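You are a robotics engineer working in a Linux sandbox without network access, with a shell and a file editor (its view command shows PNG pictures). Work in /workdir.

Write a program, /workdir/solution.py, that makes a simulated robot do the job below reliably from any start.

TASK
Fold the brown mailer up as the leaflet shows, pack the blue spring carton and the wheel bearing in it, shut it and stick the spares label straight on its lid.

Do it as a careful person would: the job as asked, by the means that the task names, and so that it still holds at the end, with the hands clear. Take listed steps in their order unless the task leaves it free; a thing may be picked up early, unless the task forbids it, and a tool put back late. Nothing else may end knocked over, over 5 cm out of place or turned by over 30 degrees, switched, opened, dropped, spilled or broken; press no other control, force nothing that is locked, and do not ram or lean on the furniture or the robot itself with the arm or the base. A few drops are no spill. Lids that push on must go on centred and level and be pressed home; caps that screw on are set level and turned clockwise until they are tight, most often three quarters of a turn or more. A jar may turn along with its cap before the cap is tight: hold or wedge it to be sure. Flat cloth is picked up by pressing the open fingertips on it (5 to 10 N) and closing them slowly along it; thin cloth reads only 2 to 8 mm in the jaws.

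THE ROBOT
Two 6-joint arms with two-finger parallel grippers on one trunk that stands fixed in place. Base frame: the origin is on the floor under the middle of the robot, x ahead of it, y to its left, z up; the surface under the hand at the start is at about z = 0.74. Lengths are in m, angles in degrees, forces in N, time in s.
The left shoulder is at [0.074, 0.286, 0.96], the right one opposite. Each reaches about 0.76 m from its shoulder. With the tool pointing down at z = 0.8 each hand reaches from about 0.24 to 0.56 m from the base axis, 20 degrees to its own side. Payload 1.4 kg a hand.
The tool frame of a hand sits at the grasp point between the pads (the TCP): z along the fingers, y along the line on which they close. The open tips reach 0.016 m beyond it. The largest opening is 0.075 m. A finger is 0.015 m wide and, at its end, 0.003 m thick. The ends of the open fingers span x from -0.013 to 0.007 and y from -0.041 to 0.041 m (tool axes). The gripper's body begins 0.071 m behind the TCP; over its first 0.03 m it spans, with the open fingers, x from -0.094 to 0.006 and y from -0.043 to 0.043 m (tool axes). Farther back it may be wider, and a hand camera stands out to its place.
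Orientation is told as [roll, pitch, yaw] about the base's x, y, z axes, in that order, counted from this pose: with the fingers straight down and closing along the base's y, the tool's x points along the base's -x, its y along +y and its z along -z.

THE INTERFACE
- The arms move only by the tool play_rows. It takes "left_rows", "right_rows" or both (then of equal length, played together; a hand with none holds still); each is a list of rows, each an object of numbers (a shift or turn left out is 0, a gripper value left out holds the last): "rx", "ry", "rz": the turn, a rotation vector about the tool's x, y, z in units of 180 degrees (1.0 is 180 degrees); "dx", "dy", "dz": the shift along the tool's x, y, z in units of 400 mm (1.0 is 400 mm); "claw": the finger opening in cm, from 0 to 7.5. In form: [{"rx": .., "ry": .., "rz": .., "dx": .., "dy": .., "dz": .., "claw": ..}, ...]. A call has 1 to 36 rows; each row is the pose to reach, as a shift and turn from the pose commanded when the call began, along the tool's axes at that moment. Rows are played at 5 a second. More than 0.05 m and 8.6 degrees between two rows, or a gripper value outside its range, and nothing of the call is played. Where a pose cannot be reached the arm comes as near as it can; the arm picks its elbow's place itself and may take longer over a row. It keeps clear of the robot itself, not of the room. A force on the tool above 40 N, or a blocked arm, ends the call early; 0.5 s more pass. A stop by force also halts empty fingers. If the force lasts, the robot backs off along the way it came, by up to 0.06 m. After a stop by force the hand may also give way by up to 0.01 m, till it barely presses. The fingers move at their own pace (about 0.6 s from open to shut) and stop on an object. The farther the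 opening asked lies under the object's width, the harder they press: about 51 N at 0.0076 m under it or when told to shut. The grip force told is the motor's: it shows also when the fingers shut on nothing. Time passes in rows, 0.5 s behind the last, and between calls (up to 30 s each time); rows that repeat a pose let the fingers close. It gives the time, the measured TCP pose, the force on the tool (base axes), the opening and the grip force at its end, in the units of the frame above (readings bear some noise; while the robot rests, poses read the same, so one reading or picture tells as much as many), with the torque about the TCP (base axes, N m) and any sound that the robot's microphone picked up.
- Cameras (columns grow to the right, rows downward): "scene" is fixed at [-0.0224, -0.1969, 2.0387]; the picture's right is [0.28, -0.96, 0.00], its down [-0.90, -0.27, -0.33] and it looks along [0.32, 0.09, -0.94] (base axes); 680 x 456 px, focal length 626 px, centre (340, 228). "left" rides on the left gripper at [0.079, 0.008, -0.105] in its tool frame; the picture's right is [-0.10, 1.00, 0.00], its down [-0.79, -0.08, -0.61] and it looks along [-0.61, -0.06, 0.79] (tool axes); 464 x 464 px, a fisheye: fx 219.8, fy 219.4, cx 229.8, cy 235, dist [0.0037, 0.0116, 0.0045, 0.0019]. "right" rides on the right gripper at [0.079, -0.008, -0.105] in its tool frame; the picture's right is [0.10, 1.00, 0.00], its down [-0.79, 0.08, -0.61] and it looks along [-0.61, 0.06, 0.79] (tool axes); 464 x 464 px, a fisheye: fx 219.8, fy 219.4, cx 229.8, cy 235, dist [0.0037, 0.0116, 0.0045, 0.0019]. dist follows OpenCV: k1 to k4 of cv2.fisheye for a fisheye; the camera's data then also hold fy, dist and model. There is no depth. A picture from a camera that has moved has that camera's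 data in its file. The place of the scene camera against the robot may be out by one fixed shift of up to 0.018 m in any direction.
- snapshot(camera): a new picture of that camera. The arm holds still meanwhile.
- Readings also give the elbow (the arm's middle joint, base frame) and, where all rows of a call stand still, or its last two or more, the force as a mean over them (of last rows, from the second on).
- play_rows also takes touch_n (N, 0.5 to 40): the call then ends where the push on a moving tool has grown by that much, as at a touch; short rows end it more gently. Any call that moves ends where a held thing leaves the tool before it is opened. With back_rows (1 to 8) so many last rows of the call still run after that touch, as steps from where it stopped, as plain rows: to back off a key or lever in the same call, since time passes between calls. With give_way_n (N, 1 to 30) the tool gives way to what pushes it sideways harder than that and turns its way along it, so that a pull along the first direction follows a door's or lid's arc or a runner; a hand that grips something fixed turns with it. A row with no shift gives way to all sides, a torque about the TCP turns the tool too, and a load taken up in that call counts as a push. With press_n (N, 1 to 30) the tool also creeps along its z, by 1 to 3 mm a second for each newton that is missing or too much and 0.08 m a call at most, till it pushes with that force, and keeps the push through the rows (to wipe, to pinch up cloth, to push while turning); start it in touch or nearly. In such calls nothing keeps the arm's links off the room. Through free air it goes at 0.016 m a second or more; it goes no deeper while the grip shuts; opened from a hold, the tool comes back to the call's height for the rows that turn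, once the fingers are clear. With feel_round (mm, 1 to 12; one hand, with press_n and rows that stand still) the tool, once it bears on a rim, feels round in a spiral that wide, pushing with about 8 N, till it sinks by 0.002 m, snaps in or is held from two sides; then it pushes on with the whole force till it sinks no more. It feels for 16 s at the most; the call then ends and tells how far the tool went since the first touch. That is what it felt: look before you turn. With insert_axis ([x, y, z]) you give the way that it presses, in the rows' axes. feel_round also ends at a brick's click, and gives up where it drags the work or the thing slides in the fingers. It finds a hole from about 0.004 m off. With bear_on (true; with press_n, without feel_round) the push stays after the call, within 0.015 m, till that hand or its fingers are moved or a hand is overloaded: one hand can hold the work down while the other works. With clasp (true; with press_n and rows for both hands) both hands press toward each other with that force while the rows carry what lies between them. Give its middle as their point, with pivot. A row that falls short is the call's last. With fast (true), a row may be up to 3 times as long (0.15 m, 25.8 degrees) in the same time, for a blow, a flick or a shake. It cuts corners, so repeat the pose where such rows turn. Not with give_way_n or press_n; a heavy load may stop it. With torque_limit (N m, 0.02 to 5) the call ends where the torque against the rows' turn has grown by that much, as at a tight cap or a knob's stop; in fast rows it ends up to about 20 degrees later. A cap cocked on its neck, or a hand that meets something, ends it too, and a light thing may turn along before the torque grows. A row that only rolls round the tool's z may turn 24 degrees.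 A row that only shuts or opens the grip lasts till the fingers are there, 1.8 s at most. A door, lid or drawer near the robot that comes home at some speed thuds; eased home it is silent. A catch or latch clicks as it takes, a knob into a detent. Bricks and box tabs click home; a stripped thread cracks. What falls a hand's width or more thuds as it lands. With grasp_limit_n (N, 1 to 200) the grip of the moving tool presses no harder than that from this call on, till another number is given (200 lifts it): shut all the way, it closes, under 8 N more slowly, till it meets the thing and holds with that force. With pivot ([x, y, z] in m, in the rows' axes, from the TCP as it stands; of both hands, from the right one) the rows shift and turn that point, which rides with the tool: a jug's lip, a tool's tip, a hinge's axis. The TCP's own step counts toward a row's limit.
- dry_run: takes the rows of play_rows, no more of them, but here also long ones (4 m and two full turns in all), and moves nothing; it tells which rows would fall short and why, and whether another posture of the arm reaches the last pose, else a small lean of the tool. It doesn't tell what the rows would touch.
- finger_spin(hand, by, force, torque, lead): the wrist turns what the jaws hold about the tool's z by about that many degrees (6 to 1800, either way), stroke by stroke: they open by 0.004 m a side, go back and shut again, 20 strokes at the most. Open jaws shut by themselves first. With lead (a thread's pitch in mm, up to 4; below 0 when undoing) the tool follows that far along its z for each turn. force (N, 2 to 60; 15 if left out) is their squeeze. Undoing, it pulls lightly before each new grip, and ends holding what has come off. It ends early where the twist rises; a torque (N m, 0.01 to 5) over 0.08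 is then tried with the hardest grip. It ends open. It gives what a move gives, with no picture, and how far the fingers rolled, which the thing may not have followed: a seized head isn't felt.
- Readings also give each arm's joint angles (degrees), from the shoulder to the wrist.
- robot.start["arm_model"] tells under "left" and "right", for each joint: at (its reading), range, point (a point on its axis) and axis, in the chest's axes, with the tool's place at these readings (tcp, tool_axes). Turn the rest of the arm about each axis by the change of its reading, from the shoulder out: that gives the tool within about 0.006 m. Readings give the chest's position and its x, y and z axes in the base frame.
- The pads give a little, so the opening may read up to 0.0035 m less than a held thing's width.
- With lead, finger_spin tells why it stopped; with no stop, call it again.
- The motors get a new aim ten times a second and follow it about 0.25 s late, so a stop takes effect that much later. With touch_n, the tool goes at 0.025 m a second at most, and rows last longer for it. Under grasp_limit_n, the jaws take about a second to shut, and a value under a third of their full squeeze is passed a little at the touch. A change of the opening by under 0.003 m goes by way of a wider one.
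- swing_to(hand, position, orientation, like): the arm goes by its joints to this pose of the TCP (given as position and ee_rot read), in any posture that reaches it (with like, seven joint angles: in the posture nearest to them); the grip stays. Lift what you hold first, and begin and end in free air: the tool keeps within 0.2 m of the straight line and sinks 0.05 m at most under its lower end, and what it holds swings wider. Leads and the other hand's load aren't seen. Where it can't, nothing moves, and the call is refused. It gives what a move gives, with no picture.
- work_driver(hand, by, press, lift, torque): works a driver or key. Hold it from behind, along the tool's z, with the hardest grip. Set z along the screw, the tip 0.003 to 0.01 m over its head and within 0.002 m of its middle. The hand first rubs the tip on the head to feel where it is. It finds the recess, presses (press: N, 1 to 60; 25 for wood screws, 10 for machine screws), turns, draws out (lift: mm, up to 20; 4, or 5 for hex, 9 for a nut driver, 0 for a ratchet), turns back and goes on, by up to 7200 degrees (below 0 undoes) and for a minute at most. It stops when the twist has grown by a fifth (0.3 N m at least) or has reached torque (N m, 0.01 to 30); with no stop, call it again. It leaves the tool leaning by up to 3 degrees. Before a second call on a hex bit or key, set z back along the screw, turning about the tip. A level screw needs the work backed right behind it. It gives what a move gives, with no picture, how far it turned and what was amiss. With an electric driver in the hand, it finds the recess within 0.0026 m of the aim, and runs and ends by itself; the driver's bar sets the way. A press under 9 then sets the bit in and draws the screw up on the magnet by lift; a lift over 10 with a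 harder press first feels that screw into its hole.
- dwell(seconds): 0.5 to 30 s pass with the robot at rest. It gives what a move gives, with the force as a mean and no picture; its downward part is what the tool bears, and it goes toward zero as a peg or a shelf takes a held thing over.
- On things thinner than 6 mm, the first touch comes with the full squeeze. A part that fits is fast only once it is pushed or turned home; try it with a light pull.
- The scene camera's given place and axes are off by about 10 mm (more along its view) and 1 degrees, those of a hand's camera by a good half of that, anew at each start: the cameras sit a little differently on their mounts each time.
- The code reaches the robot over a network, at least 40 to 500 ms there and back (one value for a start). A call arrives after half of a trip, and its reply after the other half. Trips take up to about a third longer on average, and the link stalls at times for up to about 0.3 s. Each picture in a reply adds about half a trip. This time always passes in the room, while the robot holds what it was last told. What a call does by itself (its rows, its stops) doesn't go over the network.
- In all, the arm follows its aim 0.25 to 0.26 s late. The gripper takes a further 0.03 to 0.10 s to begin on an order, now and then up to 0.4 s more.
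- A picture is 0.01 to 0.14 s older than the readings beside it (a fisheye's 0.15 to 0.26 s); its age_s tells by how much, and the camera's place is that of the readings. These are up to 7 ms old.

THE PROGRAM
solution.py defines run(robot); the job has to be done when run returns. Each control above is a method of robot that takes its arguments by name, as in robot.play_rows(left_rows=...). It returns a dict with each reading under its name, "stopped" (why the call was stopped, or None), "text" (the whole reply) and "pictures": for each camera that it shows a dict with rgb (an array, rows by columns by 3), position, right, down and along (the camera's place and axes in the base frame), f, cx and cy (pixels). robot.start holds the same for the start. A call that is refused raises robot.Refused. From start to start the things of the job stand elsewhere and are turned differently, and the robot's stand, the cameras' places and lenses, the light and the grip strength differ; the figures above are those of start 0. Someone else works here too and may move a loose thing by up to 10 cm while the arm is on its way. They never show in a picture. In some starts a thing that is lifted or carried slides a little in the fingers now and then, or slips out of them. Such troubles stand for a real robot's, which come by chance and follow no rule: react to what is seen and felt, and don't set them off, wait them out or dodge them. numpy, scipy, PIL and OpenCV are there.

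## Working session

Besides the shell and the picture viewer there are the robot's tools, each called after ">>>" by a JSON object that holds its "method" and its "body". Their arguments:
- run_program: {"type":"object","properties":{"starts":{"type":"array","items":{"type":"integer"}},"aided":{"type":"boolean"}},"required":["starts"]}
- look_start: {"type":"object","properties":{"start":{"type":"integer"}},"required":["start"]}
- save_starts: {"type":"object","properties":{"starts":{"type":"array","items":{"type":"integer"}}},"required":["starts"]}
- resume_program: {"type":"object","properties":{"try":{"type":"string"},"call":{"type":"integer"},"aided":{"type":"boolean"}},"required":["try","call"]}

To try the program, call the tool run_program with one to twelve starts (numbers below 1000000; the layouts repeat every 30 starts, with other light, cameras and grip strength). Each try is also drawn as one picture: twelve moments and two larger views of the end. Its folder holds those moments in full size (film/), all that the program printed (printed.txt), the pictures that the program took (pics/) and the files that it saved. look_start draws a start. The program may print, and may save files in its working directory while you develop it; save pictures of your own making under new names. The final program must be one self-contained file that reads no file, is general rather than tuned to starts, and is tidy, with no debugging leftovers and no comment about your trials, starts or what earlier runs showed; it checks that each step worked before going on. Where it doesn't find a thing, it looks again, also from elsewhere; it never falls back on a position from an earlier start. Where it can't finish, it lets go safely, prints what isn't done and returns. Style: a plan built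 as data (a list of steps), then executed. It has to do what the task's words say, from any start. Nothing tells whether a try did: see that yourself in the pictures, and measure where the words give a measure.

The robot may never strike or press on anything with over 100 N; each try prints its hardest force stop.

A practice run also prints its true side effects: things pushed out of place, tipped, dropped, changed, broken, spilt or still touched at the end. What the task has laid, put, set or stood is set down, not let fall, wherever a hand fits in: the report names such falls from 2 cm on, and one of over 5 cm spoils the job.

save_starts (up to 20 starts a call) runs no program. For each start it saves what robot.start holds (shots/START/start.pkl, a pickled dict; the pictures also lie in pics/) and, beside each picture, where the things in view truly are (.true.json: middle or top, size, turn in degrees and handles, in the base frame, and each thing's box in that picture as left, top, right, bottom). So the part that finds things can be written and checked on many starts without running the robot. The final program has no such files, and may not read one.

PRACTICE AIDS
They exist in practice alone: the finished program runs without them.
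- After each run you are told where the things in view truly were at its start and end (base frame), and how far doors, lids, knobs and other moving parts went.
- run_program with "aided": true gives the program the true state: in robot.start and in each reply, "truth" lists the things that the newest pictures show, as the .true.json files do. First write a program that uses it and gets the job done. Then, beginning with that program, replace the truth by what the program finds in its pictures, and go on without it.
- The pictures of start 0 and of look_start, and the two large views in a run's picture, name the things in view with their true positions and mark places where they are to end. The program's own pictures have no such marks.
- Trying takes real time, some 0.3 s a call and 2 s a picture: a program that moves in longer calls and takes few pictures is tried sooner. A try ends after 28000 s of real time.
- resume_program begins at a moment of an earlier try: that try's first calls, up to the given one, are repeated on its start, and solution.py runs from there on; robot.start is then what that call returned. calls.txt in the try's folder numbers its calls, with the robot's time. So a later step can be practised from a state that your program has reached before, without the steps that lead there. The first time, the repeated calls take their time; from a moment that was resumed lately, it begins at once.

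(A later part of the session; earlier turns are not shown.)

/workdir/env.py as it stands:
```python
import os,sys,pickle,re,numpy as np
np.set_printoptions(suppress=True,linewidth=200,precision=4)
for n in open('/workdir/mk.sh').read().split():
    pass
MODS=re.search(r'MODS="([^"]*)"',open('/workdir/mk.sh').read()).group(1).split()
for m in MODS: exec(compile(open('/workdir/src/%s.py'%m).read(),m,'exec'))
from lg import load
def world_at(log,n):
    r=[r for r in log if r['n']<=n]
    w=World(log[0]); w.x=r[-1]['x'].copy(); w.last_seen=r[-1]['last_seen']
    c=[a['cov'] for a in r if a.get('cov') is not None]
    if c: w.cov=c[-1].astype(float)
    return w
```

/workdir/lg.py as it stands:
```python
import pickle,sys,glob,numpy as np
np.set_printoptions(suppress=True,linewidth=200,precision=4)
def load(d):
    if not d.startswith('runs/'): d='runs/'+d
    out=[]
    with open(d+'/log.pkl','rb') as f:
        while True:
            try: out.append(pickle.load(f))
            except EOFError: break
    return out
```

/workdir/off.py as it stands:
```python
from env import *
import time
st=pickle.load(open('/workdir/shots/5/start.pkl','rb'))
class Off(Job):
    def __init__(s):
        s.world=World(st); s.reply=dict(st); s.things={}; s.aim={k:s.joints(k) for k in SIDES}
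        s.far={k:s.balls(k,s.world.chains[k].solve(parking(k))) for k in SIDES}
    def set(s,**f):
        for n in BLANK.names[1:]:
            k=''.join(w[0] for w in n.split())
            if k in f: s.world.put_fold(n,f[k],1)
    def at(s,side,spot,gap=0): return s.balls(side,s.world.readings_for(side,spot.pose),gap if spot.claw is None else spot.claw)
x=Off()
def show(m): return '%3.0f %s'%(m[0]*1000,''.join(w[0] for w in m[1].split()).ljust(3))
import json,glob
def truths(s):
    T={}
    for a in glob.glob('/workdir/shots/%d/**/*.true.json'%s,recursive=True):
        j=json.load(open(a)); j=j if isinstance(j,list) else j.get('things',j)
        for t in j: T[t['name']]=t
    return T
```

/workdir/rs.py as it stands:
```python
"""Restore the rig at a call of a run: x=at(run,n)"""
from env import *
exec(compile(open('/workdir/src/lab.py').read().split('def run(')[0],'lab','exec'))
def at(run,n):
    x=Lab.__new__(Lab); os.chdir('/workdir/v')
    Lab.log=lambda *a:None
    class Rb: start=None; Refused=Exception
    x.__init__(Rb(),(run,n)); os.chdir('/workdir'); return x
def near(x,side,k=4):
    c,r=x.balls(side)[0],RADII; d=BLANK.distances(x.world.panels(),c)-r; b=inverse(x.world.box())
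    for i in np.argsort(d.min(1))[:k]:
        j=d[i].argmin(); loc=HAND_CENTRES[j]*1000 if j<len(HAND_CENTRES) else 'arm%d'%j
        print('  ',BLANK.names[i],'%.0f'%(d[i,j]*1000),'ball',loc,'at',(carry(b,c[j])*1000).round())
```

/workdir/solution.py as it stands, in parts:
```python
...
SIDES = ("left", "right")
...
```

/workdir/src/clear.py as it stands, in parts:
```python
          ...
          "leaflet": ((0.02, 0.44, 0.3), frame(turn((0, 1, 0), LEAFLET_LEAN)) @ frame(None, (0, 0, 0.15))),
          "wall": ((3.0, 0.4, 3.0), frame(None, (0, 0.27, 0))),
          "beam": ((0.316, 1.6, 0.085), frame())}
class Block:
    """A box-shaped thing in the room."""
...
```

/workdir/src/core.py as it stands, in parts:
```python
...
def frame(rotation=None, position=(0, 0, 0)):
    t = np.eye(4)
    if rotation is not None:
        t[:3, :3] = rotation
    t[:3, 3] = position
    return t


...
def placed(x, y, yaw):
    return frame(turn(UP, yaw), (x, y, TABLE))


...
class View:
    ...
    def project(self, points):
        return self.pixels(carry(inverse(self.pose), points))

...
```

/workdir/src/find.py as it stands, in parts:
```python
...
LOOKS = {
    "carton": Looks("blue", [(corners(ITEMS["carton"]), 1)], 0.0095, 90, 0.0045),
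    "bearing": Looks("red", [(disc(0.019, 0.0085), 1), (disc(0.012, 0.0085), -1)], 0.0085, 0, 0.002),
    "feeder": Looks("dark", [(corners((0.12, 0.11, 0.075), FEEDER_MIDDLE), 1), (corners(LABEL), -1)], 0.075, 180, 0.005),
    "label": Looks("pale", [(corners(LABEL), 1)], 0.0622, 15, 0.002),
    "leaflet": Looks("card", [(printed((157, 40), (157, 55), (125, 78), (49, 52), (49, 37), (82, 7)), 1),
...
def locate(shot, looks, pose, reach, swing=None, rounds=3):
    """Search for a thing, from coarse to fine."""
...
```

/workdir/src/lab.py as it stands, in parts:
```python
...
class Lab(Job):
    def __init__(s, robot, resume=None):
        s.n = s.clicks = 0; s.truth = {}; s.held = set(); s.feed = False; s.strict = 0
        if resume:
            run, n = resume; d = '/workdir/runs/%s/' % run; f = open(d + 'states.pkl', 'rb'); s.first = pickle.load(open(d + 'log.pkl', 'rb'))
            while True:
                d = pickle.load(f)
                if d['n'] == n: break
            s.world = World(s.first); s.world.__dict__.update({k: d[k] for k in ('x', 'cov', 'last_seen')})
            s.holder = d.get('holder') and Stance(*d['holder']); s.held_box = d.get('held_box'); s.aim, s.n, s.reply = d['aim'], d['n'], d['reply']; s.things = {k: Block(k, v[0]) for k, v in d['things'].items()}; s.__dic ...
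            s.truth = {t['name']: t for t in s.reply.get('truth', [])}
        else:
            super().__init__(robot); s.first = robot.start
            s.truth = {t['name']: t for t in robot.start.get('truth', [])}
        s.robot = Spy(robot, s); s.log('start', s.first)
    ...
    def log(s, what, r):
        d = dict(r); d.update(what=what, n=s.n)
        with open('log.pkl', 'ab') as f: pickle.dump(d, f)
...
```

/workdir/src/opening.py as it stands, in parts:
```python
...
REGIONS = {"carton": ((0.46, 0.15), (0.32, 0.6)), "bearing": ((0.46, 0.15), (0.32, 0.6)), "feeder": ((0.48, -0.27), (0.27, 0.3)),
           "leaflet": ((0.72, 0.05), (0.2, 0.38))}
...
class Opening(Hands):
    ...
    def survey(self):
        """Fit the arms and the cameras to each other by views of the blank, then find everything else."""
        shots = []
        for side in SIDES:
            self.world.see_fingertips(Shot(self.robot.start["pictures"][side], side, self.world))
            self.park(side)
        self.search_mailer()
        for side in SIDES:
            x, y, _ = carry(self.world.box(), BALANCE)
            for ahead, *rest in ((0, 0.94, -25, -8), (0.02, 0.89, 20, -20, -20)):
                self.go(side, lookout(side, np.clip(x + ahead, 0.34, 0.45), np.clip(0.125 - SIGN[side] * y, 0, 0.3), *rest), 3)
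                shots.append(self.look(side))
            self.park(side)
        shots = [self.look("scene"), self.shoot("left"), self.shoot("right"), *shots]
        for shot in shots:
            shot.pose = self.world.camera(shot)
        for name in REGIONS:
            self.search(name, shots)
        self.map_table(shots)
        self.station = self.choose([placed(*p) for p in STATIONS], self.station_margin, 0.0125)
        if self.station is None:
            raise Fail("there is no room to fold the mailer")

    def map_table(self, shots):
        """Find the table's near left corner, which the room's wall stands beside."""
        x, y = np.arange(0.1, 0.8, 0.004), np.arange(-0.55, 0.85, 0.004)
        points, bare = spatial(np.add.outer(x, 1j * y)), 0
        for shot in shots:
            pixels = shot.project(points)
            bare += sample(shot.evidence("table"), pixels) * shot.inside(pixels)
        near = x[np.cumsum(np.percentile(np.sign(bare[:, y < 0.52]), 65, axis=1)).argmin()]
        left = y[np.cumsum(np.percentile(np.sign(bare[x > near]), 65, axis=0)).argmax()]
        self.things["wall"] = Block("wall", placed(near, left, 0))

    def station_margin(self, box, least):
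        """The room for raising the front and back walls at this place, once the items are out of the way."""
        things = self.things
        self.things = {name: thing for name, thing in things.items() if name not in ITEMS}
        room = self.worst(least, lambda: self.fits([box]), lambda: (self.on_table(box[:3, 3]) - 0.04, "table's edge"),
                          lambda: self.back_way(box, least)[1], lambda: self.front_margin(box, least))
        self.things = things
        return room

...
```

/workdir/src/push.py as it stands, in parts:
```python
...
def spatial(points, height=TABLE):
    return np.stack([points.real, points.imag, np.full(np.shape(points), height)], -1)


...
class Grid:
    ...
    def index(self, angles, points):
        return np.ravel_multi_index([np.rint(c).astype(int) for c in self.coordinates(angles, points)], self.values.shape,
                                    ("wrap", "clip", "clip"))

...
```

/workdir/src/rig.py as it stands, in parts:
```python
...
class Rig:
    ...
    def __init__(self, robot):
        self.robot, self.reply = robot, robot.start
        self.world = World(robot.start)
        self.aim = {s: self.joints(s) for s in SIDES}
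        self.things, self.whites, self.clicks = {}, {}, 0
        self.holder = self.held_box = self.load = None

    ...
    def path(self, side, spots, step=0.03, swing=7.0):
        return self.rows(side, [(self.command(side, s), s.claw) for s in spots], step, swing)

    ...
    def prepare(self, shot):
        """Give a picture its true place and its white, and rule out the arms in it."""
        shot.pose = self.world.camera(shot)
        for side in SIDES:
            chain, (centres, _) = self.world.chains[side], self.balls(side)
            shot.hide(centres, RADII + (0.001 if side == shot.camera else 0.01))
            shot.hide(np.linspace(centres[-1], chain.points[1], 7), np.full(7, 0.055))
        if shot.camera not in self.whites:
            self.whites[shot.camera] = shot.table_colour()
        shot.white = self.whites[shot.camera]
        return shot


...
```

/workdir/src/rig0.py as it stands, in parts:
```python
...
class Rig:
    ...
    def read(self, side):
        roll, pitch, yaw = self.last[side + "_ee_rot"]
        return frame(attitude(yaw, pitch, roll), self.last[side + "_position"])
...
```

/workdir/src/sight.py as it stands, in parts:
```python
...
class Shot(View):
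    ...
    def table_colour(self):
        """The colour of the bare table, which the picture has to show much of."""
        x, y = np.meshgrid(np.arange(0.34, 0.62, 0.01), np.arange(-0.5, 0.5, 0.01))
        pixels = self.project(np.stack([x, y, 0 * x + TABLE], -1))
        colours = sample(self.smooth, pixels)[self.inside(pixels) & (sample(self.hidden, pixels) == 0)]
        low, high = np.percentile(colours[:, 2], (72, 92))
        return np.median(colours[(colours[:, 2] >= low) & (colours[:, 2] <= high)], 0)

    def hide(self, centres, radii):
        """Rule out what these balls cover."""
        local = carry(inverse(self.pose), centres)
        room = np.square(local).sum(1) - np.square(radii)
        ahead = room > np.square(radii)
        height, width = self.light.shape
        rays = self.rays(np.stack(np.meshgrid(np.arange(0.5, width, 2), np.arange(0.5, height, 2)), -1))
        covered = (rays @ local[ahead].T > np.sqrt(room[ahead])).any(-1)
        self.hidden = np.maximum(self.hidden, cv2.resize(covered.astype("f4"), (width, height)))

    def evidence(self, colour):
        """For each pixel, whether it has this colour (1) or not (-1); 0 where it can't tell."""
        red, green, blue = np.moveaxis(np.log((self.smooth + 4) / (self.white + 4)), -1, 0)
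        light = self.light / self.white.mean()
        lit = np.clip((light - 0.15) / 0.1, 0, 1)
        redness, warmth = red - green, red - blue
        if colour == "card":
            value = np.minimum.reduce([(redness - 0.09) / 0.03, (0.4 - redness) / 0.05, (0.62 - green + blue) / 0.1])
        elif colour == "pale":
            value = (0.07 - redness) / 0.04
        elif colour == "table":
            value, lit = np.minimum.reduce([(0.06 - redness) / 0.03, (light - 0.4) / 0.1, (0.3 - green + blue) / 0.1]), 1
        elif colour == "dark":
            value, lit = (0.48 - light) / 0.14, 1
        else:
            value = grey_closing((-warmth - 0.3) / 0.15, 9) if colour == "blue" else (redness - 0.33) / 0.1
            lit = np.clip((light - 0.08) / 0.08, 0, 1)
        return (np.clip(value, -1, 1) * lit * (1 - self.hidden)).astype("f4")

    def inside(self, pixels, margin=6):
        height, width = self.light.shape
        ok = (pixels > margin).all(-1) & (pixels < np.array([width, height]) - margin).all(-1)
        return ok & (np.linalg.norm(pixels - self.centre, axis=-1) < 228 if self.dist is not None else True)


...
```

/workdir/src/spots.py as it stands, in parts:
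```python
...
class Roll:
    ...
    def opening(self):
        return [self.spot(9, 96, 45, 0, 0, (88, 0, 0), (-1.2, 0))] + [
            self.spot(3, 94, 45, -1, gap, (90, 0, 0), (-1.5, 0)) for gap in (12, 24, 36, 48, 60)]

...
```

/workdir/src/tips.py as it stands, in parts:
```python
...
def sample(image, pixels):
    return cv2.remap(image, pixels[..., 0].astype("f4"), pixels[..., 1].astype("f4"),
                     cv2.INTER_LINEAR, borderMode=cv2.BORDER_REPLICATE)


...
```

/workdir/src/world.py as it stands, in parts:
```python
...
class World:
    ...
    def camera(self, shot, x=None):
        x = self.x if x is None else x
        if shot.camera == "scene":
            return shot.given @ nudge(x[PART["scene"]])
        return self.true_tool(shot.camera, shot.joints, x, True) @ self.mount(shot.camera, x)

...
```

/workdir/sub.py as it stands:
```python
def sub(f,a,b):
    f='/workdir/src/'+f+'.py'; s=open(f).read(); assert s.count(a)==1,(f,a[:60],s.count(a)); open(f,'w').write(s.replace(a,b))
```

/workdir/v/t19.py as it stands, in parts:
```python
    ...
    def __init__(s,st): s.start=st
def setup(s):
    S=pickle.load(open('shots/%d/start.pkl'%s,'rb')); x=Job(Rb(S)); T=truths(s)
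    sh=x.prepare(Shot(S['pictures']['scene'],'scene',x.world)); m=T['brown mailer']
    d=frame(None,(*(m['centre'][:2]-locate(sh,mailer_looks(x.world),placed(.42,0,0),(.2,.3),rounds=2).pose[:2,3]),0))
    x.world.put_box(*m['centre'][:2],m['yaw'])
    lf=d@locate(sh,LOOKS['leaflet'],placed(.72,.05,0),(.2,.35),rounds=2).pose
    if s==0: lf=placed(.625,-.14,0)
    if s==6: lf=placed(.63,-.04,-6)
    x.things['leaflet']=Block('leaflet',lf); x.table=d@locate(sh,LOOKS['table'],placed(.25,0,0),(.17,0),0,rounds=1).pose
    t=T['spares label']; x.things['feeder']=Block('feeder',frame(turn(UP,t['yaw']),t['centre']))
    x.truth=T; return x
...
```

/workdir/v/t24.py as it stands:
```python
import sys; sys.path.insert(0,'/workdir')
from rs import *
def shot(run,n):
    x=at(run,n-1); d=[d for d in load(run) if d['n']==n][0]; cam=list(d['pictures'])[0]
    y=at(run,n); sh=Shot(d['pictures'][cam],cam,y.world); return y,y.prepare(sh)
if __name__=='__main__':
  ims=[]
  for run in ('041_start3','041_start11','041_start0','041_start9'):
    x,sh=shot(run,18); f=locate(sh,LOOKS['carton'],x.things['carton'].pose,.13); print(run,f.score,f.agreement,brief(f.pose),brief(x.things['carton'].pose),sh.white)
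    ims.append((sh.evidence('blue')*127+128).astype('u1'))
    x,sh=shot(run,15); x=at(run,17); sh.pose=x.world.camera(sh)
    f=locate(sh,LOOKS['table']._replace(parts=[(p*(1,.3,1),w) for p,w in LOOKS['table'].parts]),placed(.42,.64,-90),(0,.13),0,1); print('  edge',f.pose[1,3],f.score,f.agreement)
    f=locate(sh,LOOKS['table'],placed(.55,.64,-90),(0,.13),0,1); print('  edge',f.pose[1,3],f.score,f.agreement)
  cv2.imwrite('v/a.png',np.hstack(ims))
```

View /workdir/v/a.png

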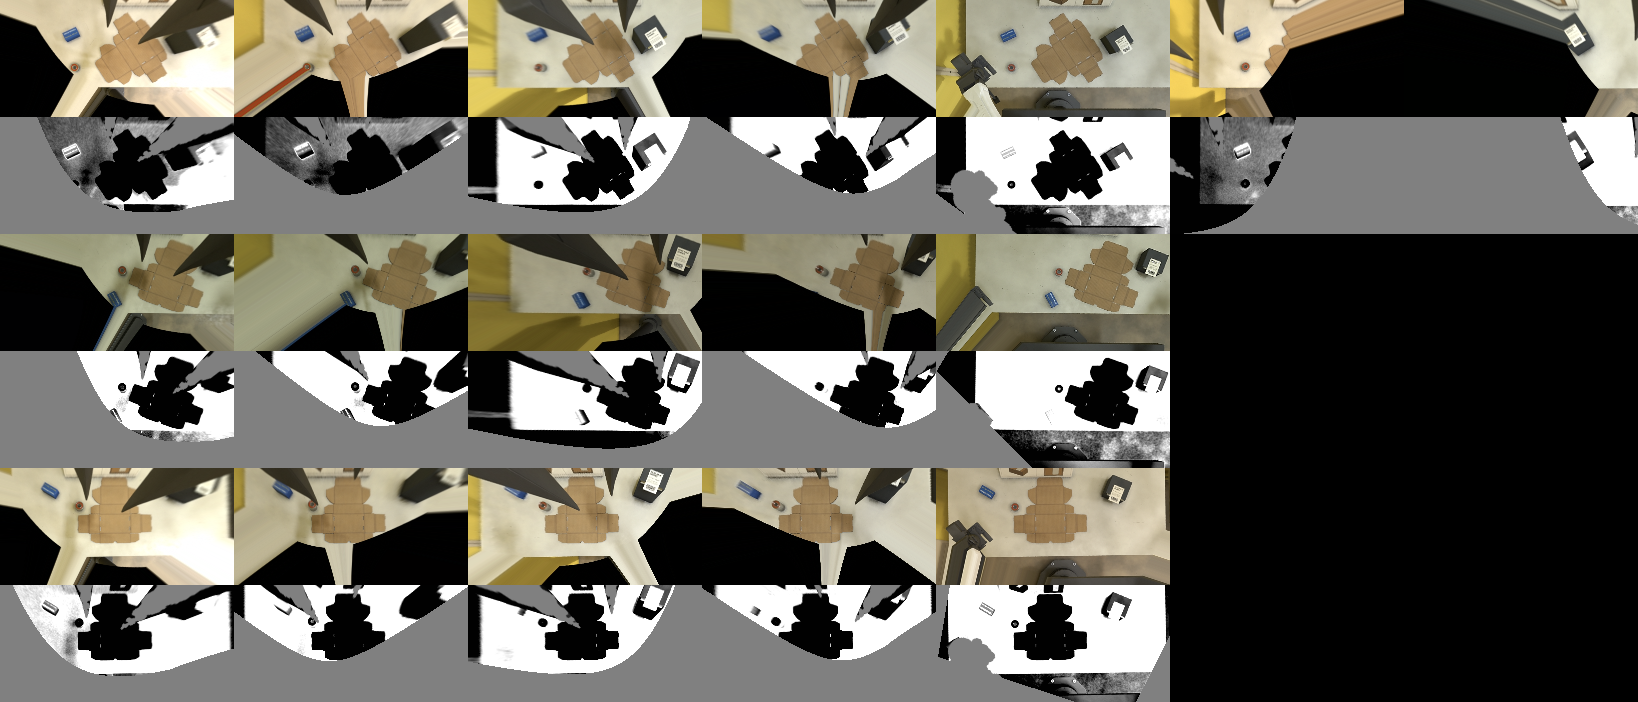

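```bash
cd /workdir && python - <<'E'
from sub import sub
import re
s=open('src/opening.py').read()
a=s.index('    def map_table('); b=s.index('    def station_margin(')
s=s[:a]+'''    def map_table(self, shots):
        """Find the table's near left corner, which the room's wall stands beside."""
        def edge(ticks, along, outward, contrast):
            points = spatial(np.add.outer(ticks, along * 1j) * outward)
            rises = np.hstack([shot.rise(points, spatial(0.012 * outward + 0j, 0)) for shot in shots])
            return next((tick for tick, row in zip(ticks, rises) if (row < -contrast).sum() > 10 + (row >= -contrast).sum()), ticks[-1]) + 0.012

        near = -edge(np.arange(-0.4, -0.15, 0.003), np.arange(-0.5, 0.55, 0.01), -1, 0.1)
        left = edge(np.arange(0.5, 0.8, 0.003), -np.arange(near, 0.8, 0.01), 1j, 0.3)
        self.things["wall"] = Block("wall", placed(near, left, 0))

'''+s[b:]
s=s.replace("spatial(0.012 * outward + 0j, 0)","0.012 * spatial(np.complex128(outward), 0)")
open('src/opening.py','w').write(s)
sub('sight','''        elif colour == "table":
            value, lit = np.minimum.reduce([(0.06 - redness) / 0.03, (light - 0.4) / 0.1, (0.3 - green + blue) / 0.1]), 1
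''','')
sub('sight','''    def hide(self''','''    def rise(self, points, step):
        """How much paler the picture is a step beyond these points than a step before them; NaN where it can't tell."""
        pixels = [self.project(points + way) for way in (-step, step)]
        before, beyond = (np.where(self.inside(p) & (sample(self.hidden, p) == 0), sample(self.blue, p) + 5, np.nan) for p in pixels)
        return np.log(beyond / before)

    def hide(self''')
sub('sight','''        """The colour of the bare table, which the picture has to show much of."""''','''        """The colour of the bare table, if the picture shows much of it."""''')
sub('sight','''        low, high = np.percentile(colours[:, 2], (72, 92))
        return np.median(colours[(colours[:, 2] >= low) & (colours[:, 2] <= high)], 0)
''','''        if len(colours) > 500:
            low, high = np.percentile(colours[:, 2], (72, 92))
            return np.median(colours[(colours[:, 2] >= low) & (colours[:, 2] <= high)], 0)
        return np.full(3, 255.0)
''')
sub('rig','''        if shot.camera not in self.whites:
            self.whites[shot.camera] = shot.table_colour()
''','''        if self.whites[shot.camera].max() > 240:
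            self.whites[shot.camera] = min(self.whites[shot.camera], shot.table_colour(), key=np.sum)
''')
sub('rig','self.things, self.whites, self.clicks = {}, {}, 0','self.things, self.clicks = {}, 0\n        self.whites = {camera: np.full(3, 255.0) for camera in robot.start["pictures"]}')
sub('opening','''            shot.pose = self.world.camera(shot)
        for name in REGIONS''','''            shot.pose, shot.white = self.world.camera(shot), self.whites[shot.camera]
        for name in REGIONS''')
sub('lab',"s.__dict__.update(d.get('more', {'whites': {}, 'load': None}))","s.__dict__.update(d.get('more', {'load': None})); s.whites = {k: s.__dict__.get('whites', {}).get(k, np.full(3, 255.0)) for k in (*SIDES, 'scene')}")
E
cat > v/t25.py <<'E'
import sys; sys.path.insert(0,'/workdir'); sys.path.insert(0,'/workdir/v')
from rs import *
from t24 import shot
for run in ['041_start%d'%s for s in (0,3,9,11)]+['040_start%d'%s for s in (0,2,9,21,28,29)]:
    D=[d['n'] for d in load(run) if d.get('pictures') and d['what']=='snapshot' and 4<d['n']<17]; S=[]
    for n in D:
        try: x,sh=shot(run,n)
        except Exception as e: continue
        S.append(sh)
    for sh in S: sh.pose=x.world.camera(sh)
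    x.map_table(S); print(run,len(S),x.things['wall'].pose[:2,3],[sh.table_colour().round() for sh in S if sh.camera=='left'])
E
python v/t25.py
```

```text
041_start0 7 [0.178 0.578] [array([202., 190., 160.], dtype=float32), array([173., 163., 136.], dtype=float32), array([195., 184., 155.], dtype=float32)]
041_start3 7 [0.175 0.68 ] [array([190., 186., 165.], dtype=float32), array([179., 175., 155.], dtype=float32), array([199., 196., 176.], dtype=float32)]
041_start9 7 [0.196 0.614] [array([154., 150., 130.], dtype=float32), array([146., 143., 124.], dtype=float32), array([158., 153., 134.], dtype=float32)]
041_start11 7 [0.277 0.677] [array([255., 254., 230.], dtype=float32), array([200., 186., 153.], dtype=float32), array([248., 233., 201.], dtype=float32)]
040_start0 5 [0.178 0.578] [array([202., 191., 160.], dtype=float32), array([173., 163., 136.], dtype=float32)]
040_start2 5 [0.325 0.617] [array([173., 175., 147.], dtype=float32), array([158., 159., 129.], dtype=float32)]
040_start9 5 [0.193 0.611] [array([154., 149., 130.], dtype=float32), array([146., 142., 124.], dtype=float32)]
040_start21 5 [0.289 0.617] [array([212., 212., 191.], dtype=float32), array([165., 163., 137.], dtype=float32)]
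040_start28 5 [0.274 0.782] [array([255., 251., 222.], dtype=float32), array([190., 182., 154.], dtype=float32)]
040_start29 5 [0.193 0.623] [array([172., 164., 146.], dtype=float32), array([166., 158., 140.], dtype=float32)]
```

```bash
cd /workdir && python - <<'E'
from sub import sub
sub('clear','frame(None, (0, 0.27, 0))','frame(None, (0, 0.245, 0))')
s=open('v/t19.py').read()
s=s.replace("x.table=d@locate(sh,LOOKS['table'],placed(.25,0,0),(.17,0),0,rounds=1).pose","sh.pose=d@sh.pose; x.map_table([sh]); W=x.things['wall'].pose; x.things['wall']=Block('wall',placed(W[0,3],LEFT[s] if W[1,3]>.8 else W[1,3],0))")
s=s.replace("def setup(s):","LEFT=dict(zip(range(30),(.57,.62,.61,.68,.6,.62,.67,.62,.59,.61,.62,.68,.74,.57,.72,.63,.59,.6,.73,.56,.73,.61,.77,.71,.63,.64,.65,.7,.78,.62)))\ndef setup(s):")
open('v/t19.py','w').write(s)
E
cat v/t20.py
```

```text
import sys; sys.path.insert(0,'/workdir'); sys.path.insert(0,'/workdir/v')
from t19 import *
for s in map(int,sys.argv[1:]):
    x=setup(s); T=x.truth; t0=time.time(); o=[]
    for k in SIDES: x.reply[k+'_position']=parking(k)[:3,3]; x.reply[k+'_ee_rot']=(0,-15,-40*SIGN[k]); x.aim[k]=x.joints(k)
    for k,n in (('carton','blue spring carton'),('bearing','wheel bearing')): x.things[k]=Block(k,frame(turn(UP,T[n]['yaw']),T[n]['centre']))
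    x.bare=Grid(0.1+0.2j,0.8+0.85j,0.01,1); x.bare.values[0]=(x.bare.points.imag<max(.57,T['blue spring carton']['centre'][1]+.1))&(x.on_table(spatial(x.bare.points))>0)
    x.station=x.choose([placed(*p) for p in STATIONS],x.station_margin,.0125); b=x.world.box()
    o.append('(%.2f %.2f %.0f) e%.2f l%.2f'%(*b[:2,3],heading(b),x.table[0,3],x.things['leaflet'].pose[0,3]))
    if x.station is None: print(s,*o,'NO STATION'); continue
    o.append('A(%.2f %.2f %.0f)'%(*x.station[:2,3],heading(x.station))+show(x.chosen))
    try:
        for n in ('carton','bearing'):
            if x.is_aside(n): o.append('ok'); continue
            g=x.grip_for(n,(-22,PACK_PITCH,-10,-45,5),awkward=True); c=x.chosen; p=g and x.free_place(n,grip_on(n,*g))
            if g is None: o.append('NOGRIP'); continue
            x.things[n]=Block(n,p); o.append('%s(%.2f %.2f r%.0f)%s%s'%(n[0],*p[:2,3],x.elbow_room(p[None,:3,3])[0]*1000,show(c)[:3],'' if x.is_aside(n) else '!'))
        P=None
        for k in range(12):
            if x.within_reach(): o.append('drag'+show(x.chosen)); break
            P=P or PushPlan(x); side,st,ax,n=x.next_push(P); b=st.after(x.world.box(),n); x.world.put_box(*b[:2,3],heading(b)); o.append('%s%d'%(side[0],n*2))
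        b=x.world.box(); o.append('(%.2f %.2f %.0f)'%(*b[:2,3],heading(b)))
    except Fail as e: o.append('FAIL '+str(e))
    print(s,*o,'%.0fs'%(time.time()-t0),flush=True)
```

```bash
cd /workdir && sed -i '/x.bare=/d; s/e%.2f l%.2f/e%.2f w%.2f l%.2f/; s/x.table\[0,3\]/*x.things["wall"].pose[:2,3]/' v/t20.py && (OMP_NUM_THREADS=1 python v/t20.py $(seq 0 2 28) > v/o1.txt 2>&1 & OMP_NUM_THREADS=1 python v/t20.py $(seq 1 2 29) > v/o2.txt 2>&1; wait); sort -n v/o1.txt v/o2.txt | cut -c1-210
```

```text
0 (0.32 -0.15 -98) e0.18 w0.57 l0.62 A(0.37 0.09 -20)  7 t   c(0.40 0.51 r129) 58 b(0.54 0.48 r116) 58 r20 r20 drag 39 l   (0.34 -0.06 -20) 27s
1 (0.37 0.04 -58) e0.22 w0.62 l0.70 A(0.40 0.15 -20) 13 t   c(0.38 0.54 r119) 56 b(0.52 0.55 r109) 58 l18 drag 30 fs  (0.34 0.05 -25) 11s
2 (0.48 -0.14 -109) e0.32 w0.63 l0.81 A(0.43 0.12 -20) 14 te  c(0.38 0.54 r159) 58 b(0.52 0.53 r117) 34 l20 r20 l8 drag 26 fs  (0.39 -0.07 -14) 15s
3 (0.40 0.05 172) e0.18 w0.68 l0.65 A(0.40 0.18 -12) 14 fw  c(0.31 0.61 r167) 18 b(0.44 0.60 r113) 53 l20 r12 l20 l20 l20 drag 18 j4  (0.37 0.09 -11) 15s
4 (0.45 -0.01 70) e0.27 w0.62 l0.75 A(0.40 0.15 -20) 13 t   c(0.38 0.54 r119) 30 b(0.52 0.55 r109) 58 r12 r20 drag 12 fs  (0.42 0.05 15) 12s
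5 (0.39 0.01 9) e0.19 w0.62 l0.68 A(0.40 0.15 -20) 13 t   c(0.38 0.54 r119) 58 b(0.52 0.55 r109) 58 drag 12 fs  (0.39 0.01 9) 1s
6 (0.34 0.02 -71) e0.18 w0.67 l0.63 A(0.40 0.15 -20) 13 t   c(0.38 0.54 r119) 58 b(0.29 0.60 r218) 24 l16 r10 drag 29 l   (0.36 0.02 -19) 11s
7 (0.35 -0.01 -97) e0.23 w0.62 l0.69 A(0.40 0.15 -20) 13 t   c(0.38 0.54 r119) 46 b(0.52 0.56 r119) 58 r18 r16 l6 drag 30 fs  (0.35 -0.03 -19) 13s
8 (0.43 -0.04 -127) e0.23 w0.62 l0.70 A(0.40 0.15 -20) 13 t   c(0.38 0.54 r119) 58 b(0.52 0.55 r109) 58 l20 r20 l18 drag 30 fs  (0.36 0.02 -18) 11s
9 (0.33 -0.11 -37) e0.19 w0.62 l0.64 A(0.40 0.15 -20) 13 t   c(0.38 0.54 r119) 58 b(0.50 0.55 r106) 18 r8 drag 29 fs  (0.35 -0.08 -22) 11s
10 (0.47 -0.12 -42) e0.28 w0.62 l0.74 A(0.40 0.15 -20) 13 t   c(0.38 0.54 r119) 36 b(0.52 0.55 r109) 58 r20 drag 29 fs  (0.37 -0.03 -14) 11s
11 (0.52 0.01 33) e0.28 w0.67 l0.77 A(0.40 0.15 -20) 13 t   c(0.38 0.54 r119) 39 b(0.51 0.57 r127) 58 l14 drag 30 fs  (0.45 0.07 9) 12s
12 (0.38 0.05 -73) e0.22 w0.73 l0.70 A(0.40 0.15 -20) 13 t   c(0.38 0.54 r119) 49 b(0.29 0.63 r242) 58 l20 l10 drag 30 fs  (0.35 -0.01 -20) 11s
13 (0.32 -0.08 -116) e0.18 w0.57 l0.66 A(0.40 0.06 -27) 13 j3  c(0.40 0.51 r129) 58 b(0.53 0.47 r114) 15 l14 l20 l16 drag 19 fs  (0.36 0.01 -20) 22s
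14 (0.49 0.02 119) e0.17 w0.70 l0.66 A(0.40 0.15 -20) 13 t   c(0.38 0.54 r119) 20 b(0.29 0.63 r242) 58 l20 l20 l14 l10 drag 29 l   (0.39 0.02 -2) 12s
15 (0.45 -0.05 -59) e0.28 w0.63 l0.77 A(0.40 0.15 -20) 13 t   c(0.38 0.54 r119) 42 b(0.52 0.55 r109) 58 r18 l10 drag 30 fs  (0.36 0.00 -19) 13s
16 (0.34 -0.07 -71) e0.23 w0.61 l0.69 A(0.40 0.15 -20) 13 t   c(0.38 0.54 r119) 58 b(0.52 0.56 r119) 58 l20 l6 drag 30 fs  (0.36 0.01 -19) 11s
17 (0.39 -0.02 -112) e0.23 w0.60 l0.67 A(0.40 0.15 -20) 13 t   c(0.38 0.54 r119) 58 b(0.52 0.55 r109) 58 l20 l20 l8 drag 30 fs  (0.34 0.02 -20) 11s
18 (0.49 0.04 42) e0.32 w0.73 l0.79 A(0.43 0.12 -20) 14 te  ok b(0.38 0.54 r159) 58 l14 drag 21 j3  (0.46 0.12 20) 11s
19 (0.53 -0.10 43) e0.28 w0.58 l0.76 A(0.43 0.12 -20) 14 fw  c(0.40 0.51 r123) 58 b(0.54 0.52 r109) 58 r20 drag 26 fs  (0.49 0.02 12) 14s
20 (0.42 0.17 -157) e0.27 w0.73 l0.73 A(0.40 0.15 -20) 13 t   c(0.38 0.54 r119) 58 b(0.32 0.64 r235) 58 l20 l20 l20 l18 drag 30 fs  (0.40 0.06 -10) 10s
21 (0.48 0.01 85) e0.15 w0.62 l0.77 A(0.40 0.15 -20) 13 t   c(0.38 0.54 r119) 48 b(0.52 0.55 r109) 58 l20 l18 drag 30 fs  (0.48 0.09 11) 15s
22 (0.39 0.18 154) e0.17 w0.78 l0.67 A(0.40 0.15 -20) 13 t   c(0.30 0.62 r228) 54 b(0.38 0.54 r119) 58 l8 l16 l20 l20 l16 drag 30 fs  (0.37 0.07 0) 10s
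23 (0.41 0.04 -60) e0.23 w0.73 l0.70 A(0.40 0.15 -20) 13 t   c(0.38 0.54 r119) 53 b(0.29 0.63 r242) 52 l20 l6 drag 30 fs  (0.38 0.01 -11) 10s
24 (0.50 -0.02 144) e0.32 w0.63 l0.79 A(0.43 0.12 -20) 14 te  c(0.38 0.54 r159) 51 b(0.52 0.53 r117) 58 r14 r20 l12 r20 drag 10 j3  (0.46 0.09 23) 13s
25 (0.36 -0.01 -122) e0.17 w0.63 l0.64 A(0.40 0.15 -20) 13 t   c(0.38 0.54 r119) 18 b(0.52 0.55 r109) 58 l20 l20 l14 drag 30 fs  (0.35 0.02 -19) 11s
26 (0.39 -0.05 -25) e0.23 w0.63 l0.71 A(0.40 0.15 -20) 13 t   c(0.38 0.54 r119) 56 b(0.52 0.55 r109) 53 l6 drag 30 fs  (0.36 -0.03 -17) 11s
27 (0.43 0.11 -106) e0.31 w0.73 l0.79 A(0.40 0.15 -20) 13 t   ok b(0.38 0.54 r119) 42 l20 l14 l16 drag 29 fs  (0.38 0.06 -10) 10s
28 (0.47 0.16 -90) e0.28 w0.76 l0.75 A(0.40 0.15 -20) 13 t   c(0.38 0.54 r119) 22 b(0.33 0.66 r249) 57 l20 l20 drag 30 fs  (0.35 0.02 -20) 11s
29 (0.32 0.03 -117) e0.17 w0.62 l0.65 A(0.40 0.15 -20) 13 t   c(0.38 0.54 r119) 58 b(0.52 0.55 r109) 47 r20 r20 l12 drag 30 fs  (0.36 0.02 -19) 11s
```

```bash
cd /workdir; cut -c1-140 runs/038_start5/notes.txt; echo; cut -c1-140 runs/039_start5/notes.txt | grep -v "  L dab" | head -50; cat src/y3.py src/y4.py
```

```text
293 look r 61 116 [0 0 0]
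294 follow R[0 75 194]g56/0F[-2 4 1] fw=86 bw=86 l=2 tf=52 lfe=90 lbe=90 low=90 lwt=81 liw=98 llw=87 rfe=90 rbe=90 row=90 rwt=81 riw=98 rlw=
295 follow R[-4 45 186]g55/0F[-2 5 2] l=12 tf=63
296 follow R[-5 25 175]g55/0F[-3 4 3] bw=91 l=14 tf=73
297 follow R[-4 -3 152]g56/0F[-2 2 3] l=31 tf=76
298 look r 99 111 [1 2 -1]
300 look l 38 79 [0 0 -1]
301 shut L[8 120 10]g73/0F[0 3 0]
302 shut L[7 120 6]g73/0F[-2 -1 10]
303 follow R[-2 -19 128]g56/1F[-1 1 3] l=46 tf=74
304 look r 84 114 [0 0 0]
305 follow R[-1 -34 111]g44/1F[0 -1 2] l=52 tf=77
306 follow R[0 -35 99]g44/2F[0 -2 3] l=60 tf=80
307 follow R[1 -29 95]g44/2F[2 -6 3] tf=93
308 look r 75 105 [-2 -1 0]
309 follow R[-1 -29 92]g44/2F[0 -3 6] l=62 tf=100
310 follow R[-3 -30 90]g44/1F[0 -3 4] tf=105
311 follow R[-3 -31 78]g44/1F[-2 -3 2] l=69 tf=108
312 look r 35 106 [0 1 -1]
313 shut R[-6 -44 91]g60/1F[0 -1 3] l=66 tf=100 box 426 32 -87
314 shut R[-5 -52 62]g60/0F[-1 1 3] l=90 tf=89 llw=89
315 shut R[-3 -55 59]g60/0F[0 1 7]
316 shut R[1 -57 103]g60/0F[-1 2 -1]
317 shut L[15 140 65]g74/0F[2 7 -2]
320 dwell
321 look s 117 142
321 shut
322 look s 117 142

321 chose label_way ((right label 1 0 0 0.0) 54 52 -20) 19 joint 3
323 look r 28 136 [1 1 2]
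324 stick_l R[249 -60 71]g30/0F[0 -2 1] fw=85 bw=91 l=91 tf=88 lfe=90 lbe=90 low=90 lwt=81 liw=98 llw=89 rfe=90 rbe=90 row=90 rwt=81 riw=98 
325 L in [262. -24. 75.] yaw -19.9 {'tilt': 0, 'foot_top_z': [0.814, 0.816]}
326 stick_l R[248 -56 88]g0/50F[-1 -1 3]
327 L shut [260. -21. 84.] yaw -19.9 {'tilt': 0, 'foot_top_z': [0.815, 0.832]}
328 stick_l R[240 -92 157]g0/50F[1 0 -1]
329 L pull [251. -65. 129.] yaw -19.9 {'tilt': 43, 'foot_top_z': [0.839, 0.899]}
331 look r 96 121 [0 2 -1]
332 stick_l R[18 -39 78]g0/50F[1 0 1]
333 L laid [20. -5. 72.] yaw 0.1 {'tilt': 8, 'foot_top_z': [0.8, 0.824]}
335 look l 33 123 [-2 -1 0]
336 stick_l L[8 21 75]g0/36F[1 4 0]
337 stick_l L[7 21 62]g0/34F[1 2 5]
338 stick_l R[17 -39 78]g16/0F[0 0 0]
339 L open [21. -7. 68.] yaw 0.1 {'tilt': 11, 'foot_top_z': [0.8, 0.817]}
340 stick_l R[16 -53 76]g16/0F[-2 1 -1]
341 stick_l R[15 -66 87]g16/0F[-1 0 -1]
342 stick_l R[19 -67 134]g16/0F[-2 1 -1]
343 L away [21. -9. 60.] yaw 0.1 {'tilt': 1, 'foot_top_z': [0.799, 0.802]}
345 stick_l L[16 0 74]g0/35F[2 2 -1]
346 stick_l L[14 0 61]g0/36F[0 0 6]
347 L dab [21. -9. 60.] yaw 0.1 {'tilt': 2, 'foot_top_z': [0.797, 0.802]}
348 stick_l L[17 -18 74]g0/35F[2 3 0]
349 stick_l L[14 -21 60]g0/35F[0 0 4]
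350 L dab [21. -9. 60.] yaw 0.1 {'tilt': 2, 'foot_top_z': [0.797, 0.802]}
351 stick_l L[15 -38 74]g0/35F[1 3 0]
352 stick_l L[14 -39 60]g0/35F[0 0 5]
353 L dab [21. -9. 60.] yaw 0.1 {'tilt': 2, 'foot_top_z': [0.797, 0.802]}
354 stick_l L[-2 -36 73]g0/35F[3 4 -1]
355 stick_l L[-6 -39 60]g0/36F[0 2 5]
356 L dab [21. -9. 60.] yaw 0.1 {'tilt': 2, 'foot_top_z': [0.797, 0.802]}
357 stick_l L[36 -38 77]g0/35F[-2 -3 0]
358 stick_l L[34 -40 60]g0/35F[0 0 5]
359 L dab [21. -9. 60.] yaw 0.1 {'tilt': 2, 'foot_top_z': [0.797, 0.802]}
360 stick_l L[38 33 78]g0/35F[-2 -4 0]
361 stick_l L[36 33 62]g0/35F[0 -2 4]
362 L dab [21. -9. 60.] yaw 0.1 {'tilt': 2, 'foot_top_z': [0.797, 0.802]}
363 stick_l L[-3 34 72]g0/35F[0 2 -1]
364 stick_l L[-4 33 62]g0/35F[1 0 6]
365 L dab [21. -9. 60.] yaw 0.1 {'tilt': 2, 'foot_top_z': [0.797, 0.802]}
366 stick_l L[-4 34 97]g0/35F[0 0 -1]
368 dwell
369 L end [21. -9. 60.] yaw 0.1 {'tilt': 2, 'foot_top_z': [0.797, 0.802]}
370 look s 117 142
FAKE=False
def job(x):
    x.things['leaflet']=Block('leaflet',frame(None,(.76,.1,.84)),(.1,.32,.2))
    x.strict=2; x.held={'carton','bearing'}
    x.shut(); x.park(L); x.park(R); x.dwell(30); x.look('scene'); x.state('shut')
RESUME=lambda s:('035_start5',290)
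FAKE=False
def job(x):
    x.things['leaflet']=Block('leaflet',frame(None,(.76,.1,.84)),(.1,.32,.2))
    x.strict=1; x.held={'carton','bearing'}; x.label=frame(turn(UP,-107),(.414,-.232,.815))
    x.stick_label(); x.dwell(20); x.lt('end')
RESUME=lambda s:('038_start5',321)
```

```bash
cd /workdir && cut -c1-130 runs/035_start5/notes.txt | head -75
```

```text
229 chose pack (180 -35) 14 tuck flap
231 take L[-462 -111 6]g74/0F[0 0 1] fw=86 bw=87 tf=31 lfe=90 lbe=90 low=90 lwt=81 liw=99 rfe=89 rbe=90 row=90 rwt=81 riw=98 box 4
232 take L[-462 -112 6]g45/24F[0 0 1]
233 take L[-460 -115 65]g45/24F[0 0 -1]
233 True
234 pack L[-32 -43 77]g45/24F[-2 -2 -1]
235 look l 113 212 [0 -1 0]
236 pack L[-30 -3 20]g45/24F[1 1 1]
237 pack L[-31 -4 9]g45/24F[-2 -3 4] box 432 34 -89
238 pack L[-31 -4 6]g54/0F[-1 -1 1]
239 pack L[-30 -43 84]g54/0F[0 1 -1]
239 chose pack (0 -35) 14 tuck flap
241 take L[-558 -122 9]g74/0F[1 0 2]
242 take L[-558 -122 9]g46/24F[0 0 0]
243 take L[-554 -125 67]g46/25F[-2 3 -3]
243 True
244 pack L[26 -44 75]g46/24F[-2 -2 -1]
245 look l 104 212 [0 0 -1]
246 pack L[27 -5 15]g46/24F[2 0 0]
247 pack L[30 -3 11]g46/24F[-2 -2 5]
248 pack L[31 -2 5]g56/0F[-1 -1 0]
249 pack L[31 -41 84]g56/0F[1 1 -1]
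251 look s 172 198
251 {'centre': [0.432, 0.064, 0.752], 'yaw': -179.0, 'tilt': 0}
251 {'centre': [0.436, 0.003, 0.751], 'yaw': 1.0, 'tilt': 0}
253 look r 105 170 [-1 1 1]
254 take_ha R[49 46 193]g50/0F[0 -1 0]
255 take_ha R[49 49 195]g2/49F[0 -2 1] l=2 tf=29
256 take_ha R[49 49 194]g2/49F[0 -1 4]
257 hold_do R[49 49 193]g2/49F[-1 2 7] tf=30
258 look s 138 198
258 chose fold_wing (0 0.45 55 -95 120 180) 20 tuck flap
260 look l 100 173 [1 0 1]
261 sweep L[-121 66 121]g0/2F[-1 2 0]
262 sweep L[-66 30 122]g0/2F[-2 -1 1] llw=122 box 429 32 -87
263 sweep L[-56 45 121]g0/1F[-3 -3 0] llw=154
264 sweep L[-100 20 125]g0/2F[1 -2 -1] llw=87
265 sweep L[-114 4 166]g0/2F[0 0 -2]
267 bend_fl R[49 51 166]g2/49F[0 -2 8] l=-1 tf=97 tilt5
268 bend_fl R[48 19 181]g2/49F[0 -1 6] l=11 tf=53
269 hold_do R[48 37 188]g2/49F[0 -1 0] l=2
270 let_go R[49 -2 219]g57/0F[0 2 0] tf=51
271 look s 147 191
274 look l 120 181 [0 1 0]
275 take_ha L[-50 37 190]g50/0F[1 -1 0]
276 take_ha L[-50 39 192]g2/50F[0 0 1]
277 take_ha L[-50 40 190]g2/50F[-1 0 5]
278 hold_do L[-50 40 189]g2/50F[0 1 6]
279 look s 133 191
279 chose fold_wing (0 0.45 68 -95 120 180) 21 tuck flap
281 look r 66 169 [-4 1 3]
282 sweep R[115 63 116]g0/38F[0 3 0]
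283 sweep R[71 36 118]g0/38F[3 1 -1] rlw=124 box 424 33 -90
284 sweep R[58 49 116]g0/38F[3 -2 0] l=1 tf=53 rlw=166
285 sweep R[97 23 121]g0/38F[1 -4 2] rlw=93
286 sweep R[114 10 153]g0/39F[0 1 0]
288 hold_do L[-50 41 192]g2/50F[0 1 0]
289 let_go L[-49 -1 229]g56/0F[0 1 -1] tf=51
290 look s 125 180
290 wings
293 look l 72 107 [-1 0 0]
294 shut L[1 61 200]g48/1F[0 0 1] l=3 tf=57
296 shut L[0 54 180]g51/0F[0 2 4] l=13 tf=66
298 shut L[0 56 173]g47/1F[0 0 8] bw=89 l=16 tf=70
300 shut L[1 28 166]g39/1F[-1 -1 7] l=29 tf=60
302 shut L[1 -4 143]g41/0F[1 2 3] l=51 tf=51 box 439 33 -92
304 shut L[1 -15 130]g43/1F[0 1 2] l=61
306 shut L[1 -24 117]g45/0F[0 0 2] l=71 box 441 33 -92
308 shut L[1 -31 107]g48/0F[-1 -1 3] l=78 box 447 32 -93
310 shut L[1 -34 96]g46/0F[-1 -1 3] l=84 llw=89
312 shut L[1 -38 92]g42/0F[0 -1 0] box 451 32 -94
314 shut L[2 -45 78]g60/0F[-2 -3 5]
316 shut L[-1 -57 63]g74/0F[-1 -2 1]
318 shut L[0 -59 65]g74/0F[-2 -4 5] l=86 tf=37 box 453 30 -94
320 shut L[0 -61 62]g74/0F[-2 -1 10] tf=29
```

```bash
cd /workdir && ls runs/039_start5/pics | grep png | tr '\n' ' '; python - <<'E'
import lg,cv2,numpy as np
D={d['n']:d for d in lg.load('039_start5')}
ims=[list(D[n]['pictures'].values())[0]['rgb'][...,::-1] for n in (323,331,333,335)]
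ims2=[list(D[n]['pictures'].values())[0]['rgb'][...,::-1] for n in (325,329,343,365)]
cv2.imwrite('v/a.png',np.vstack([np.hstack(ims),np.hstack(ims2)]))
E
```

```text
383_scene.png 385_right.png 387_right.png 389_right.png 391_right.png 393_right.png 395_right.png 397_left.png 401_left.png 405_left.png 410_left.png 413_left.png 416_left.png 419_left.png 422_left.png 425_left.png 428_left.png 433_scene.png 434_scene.png 
```

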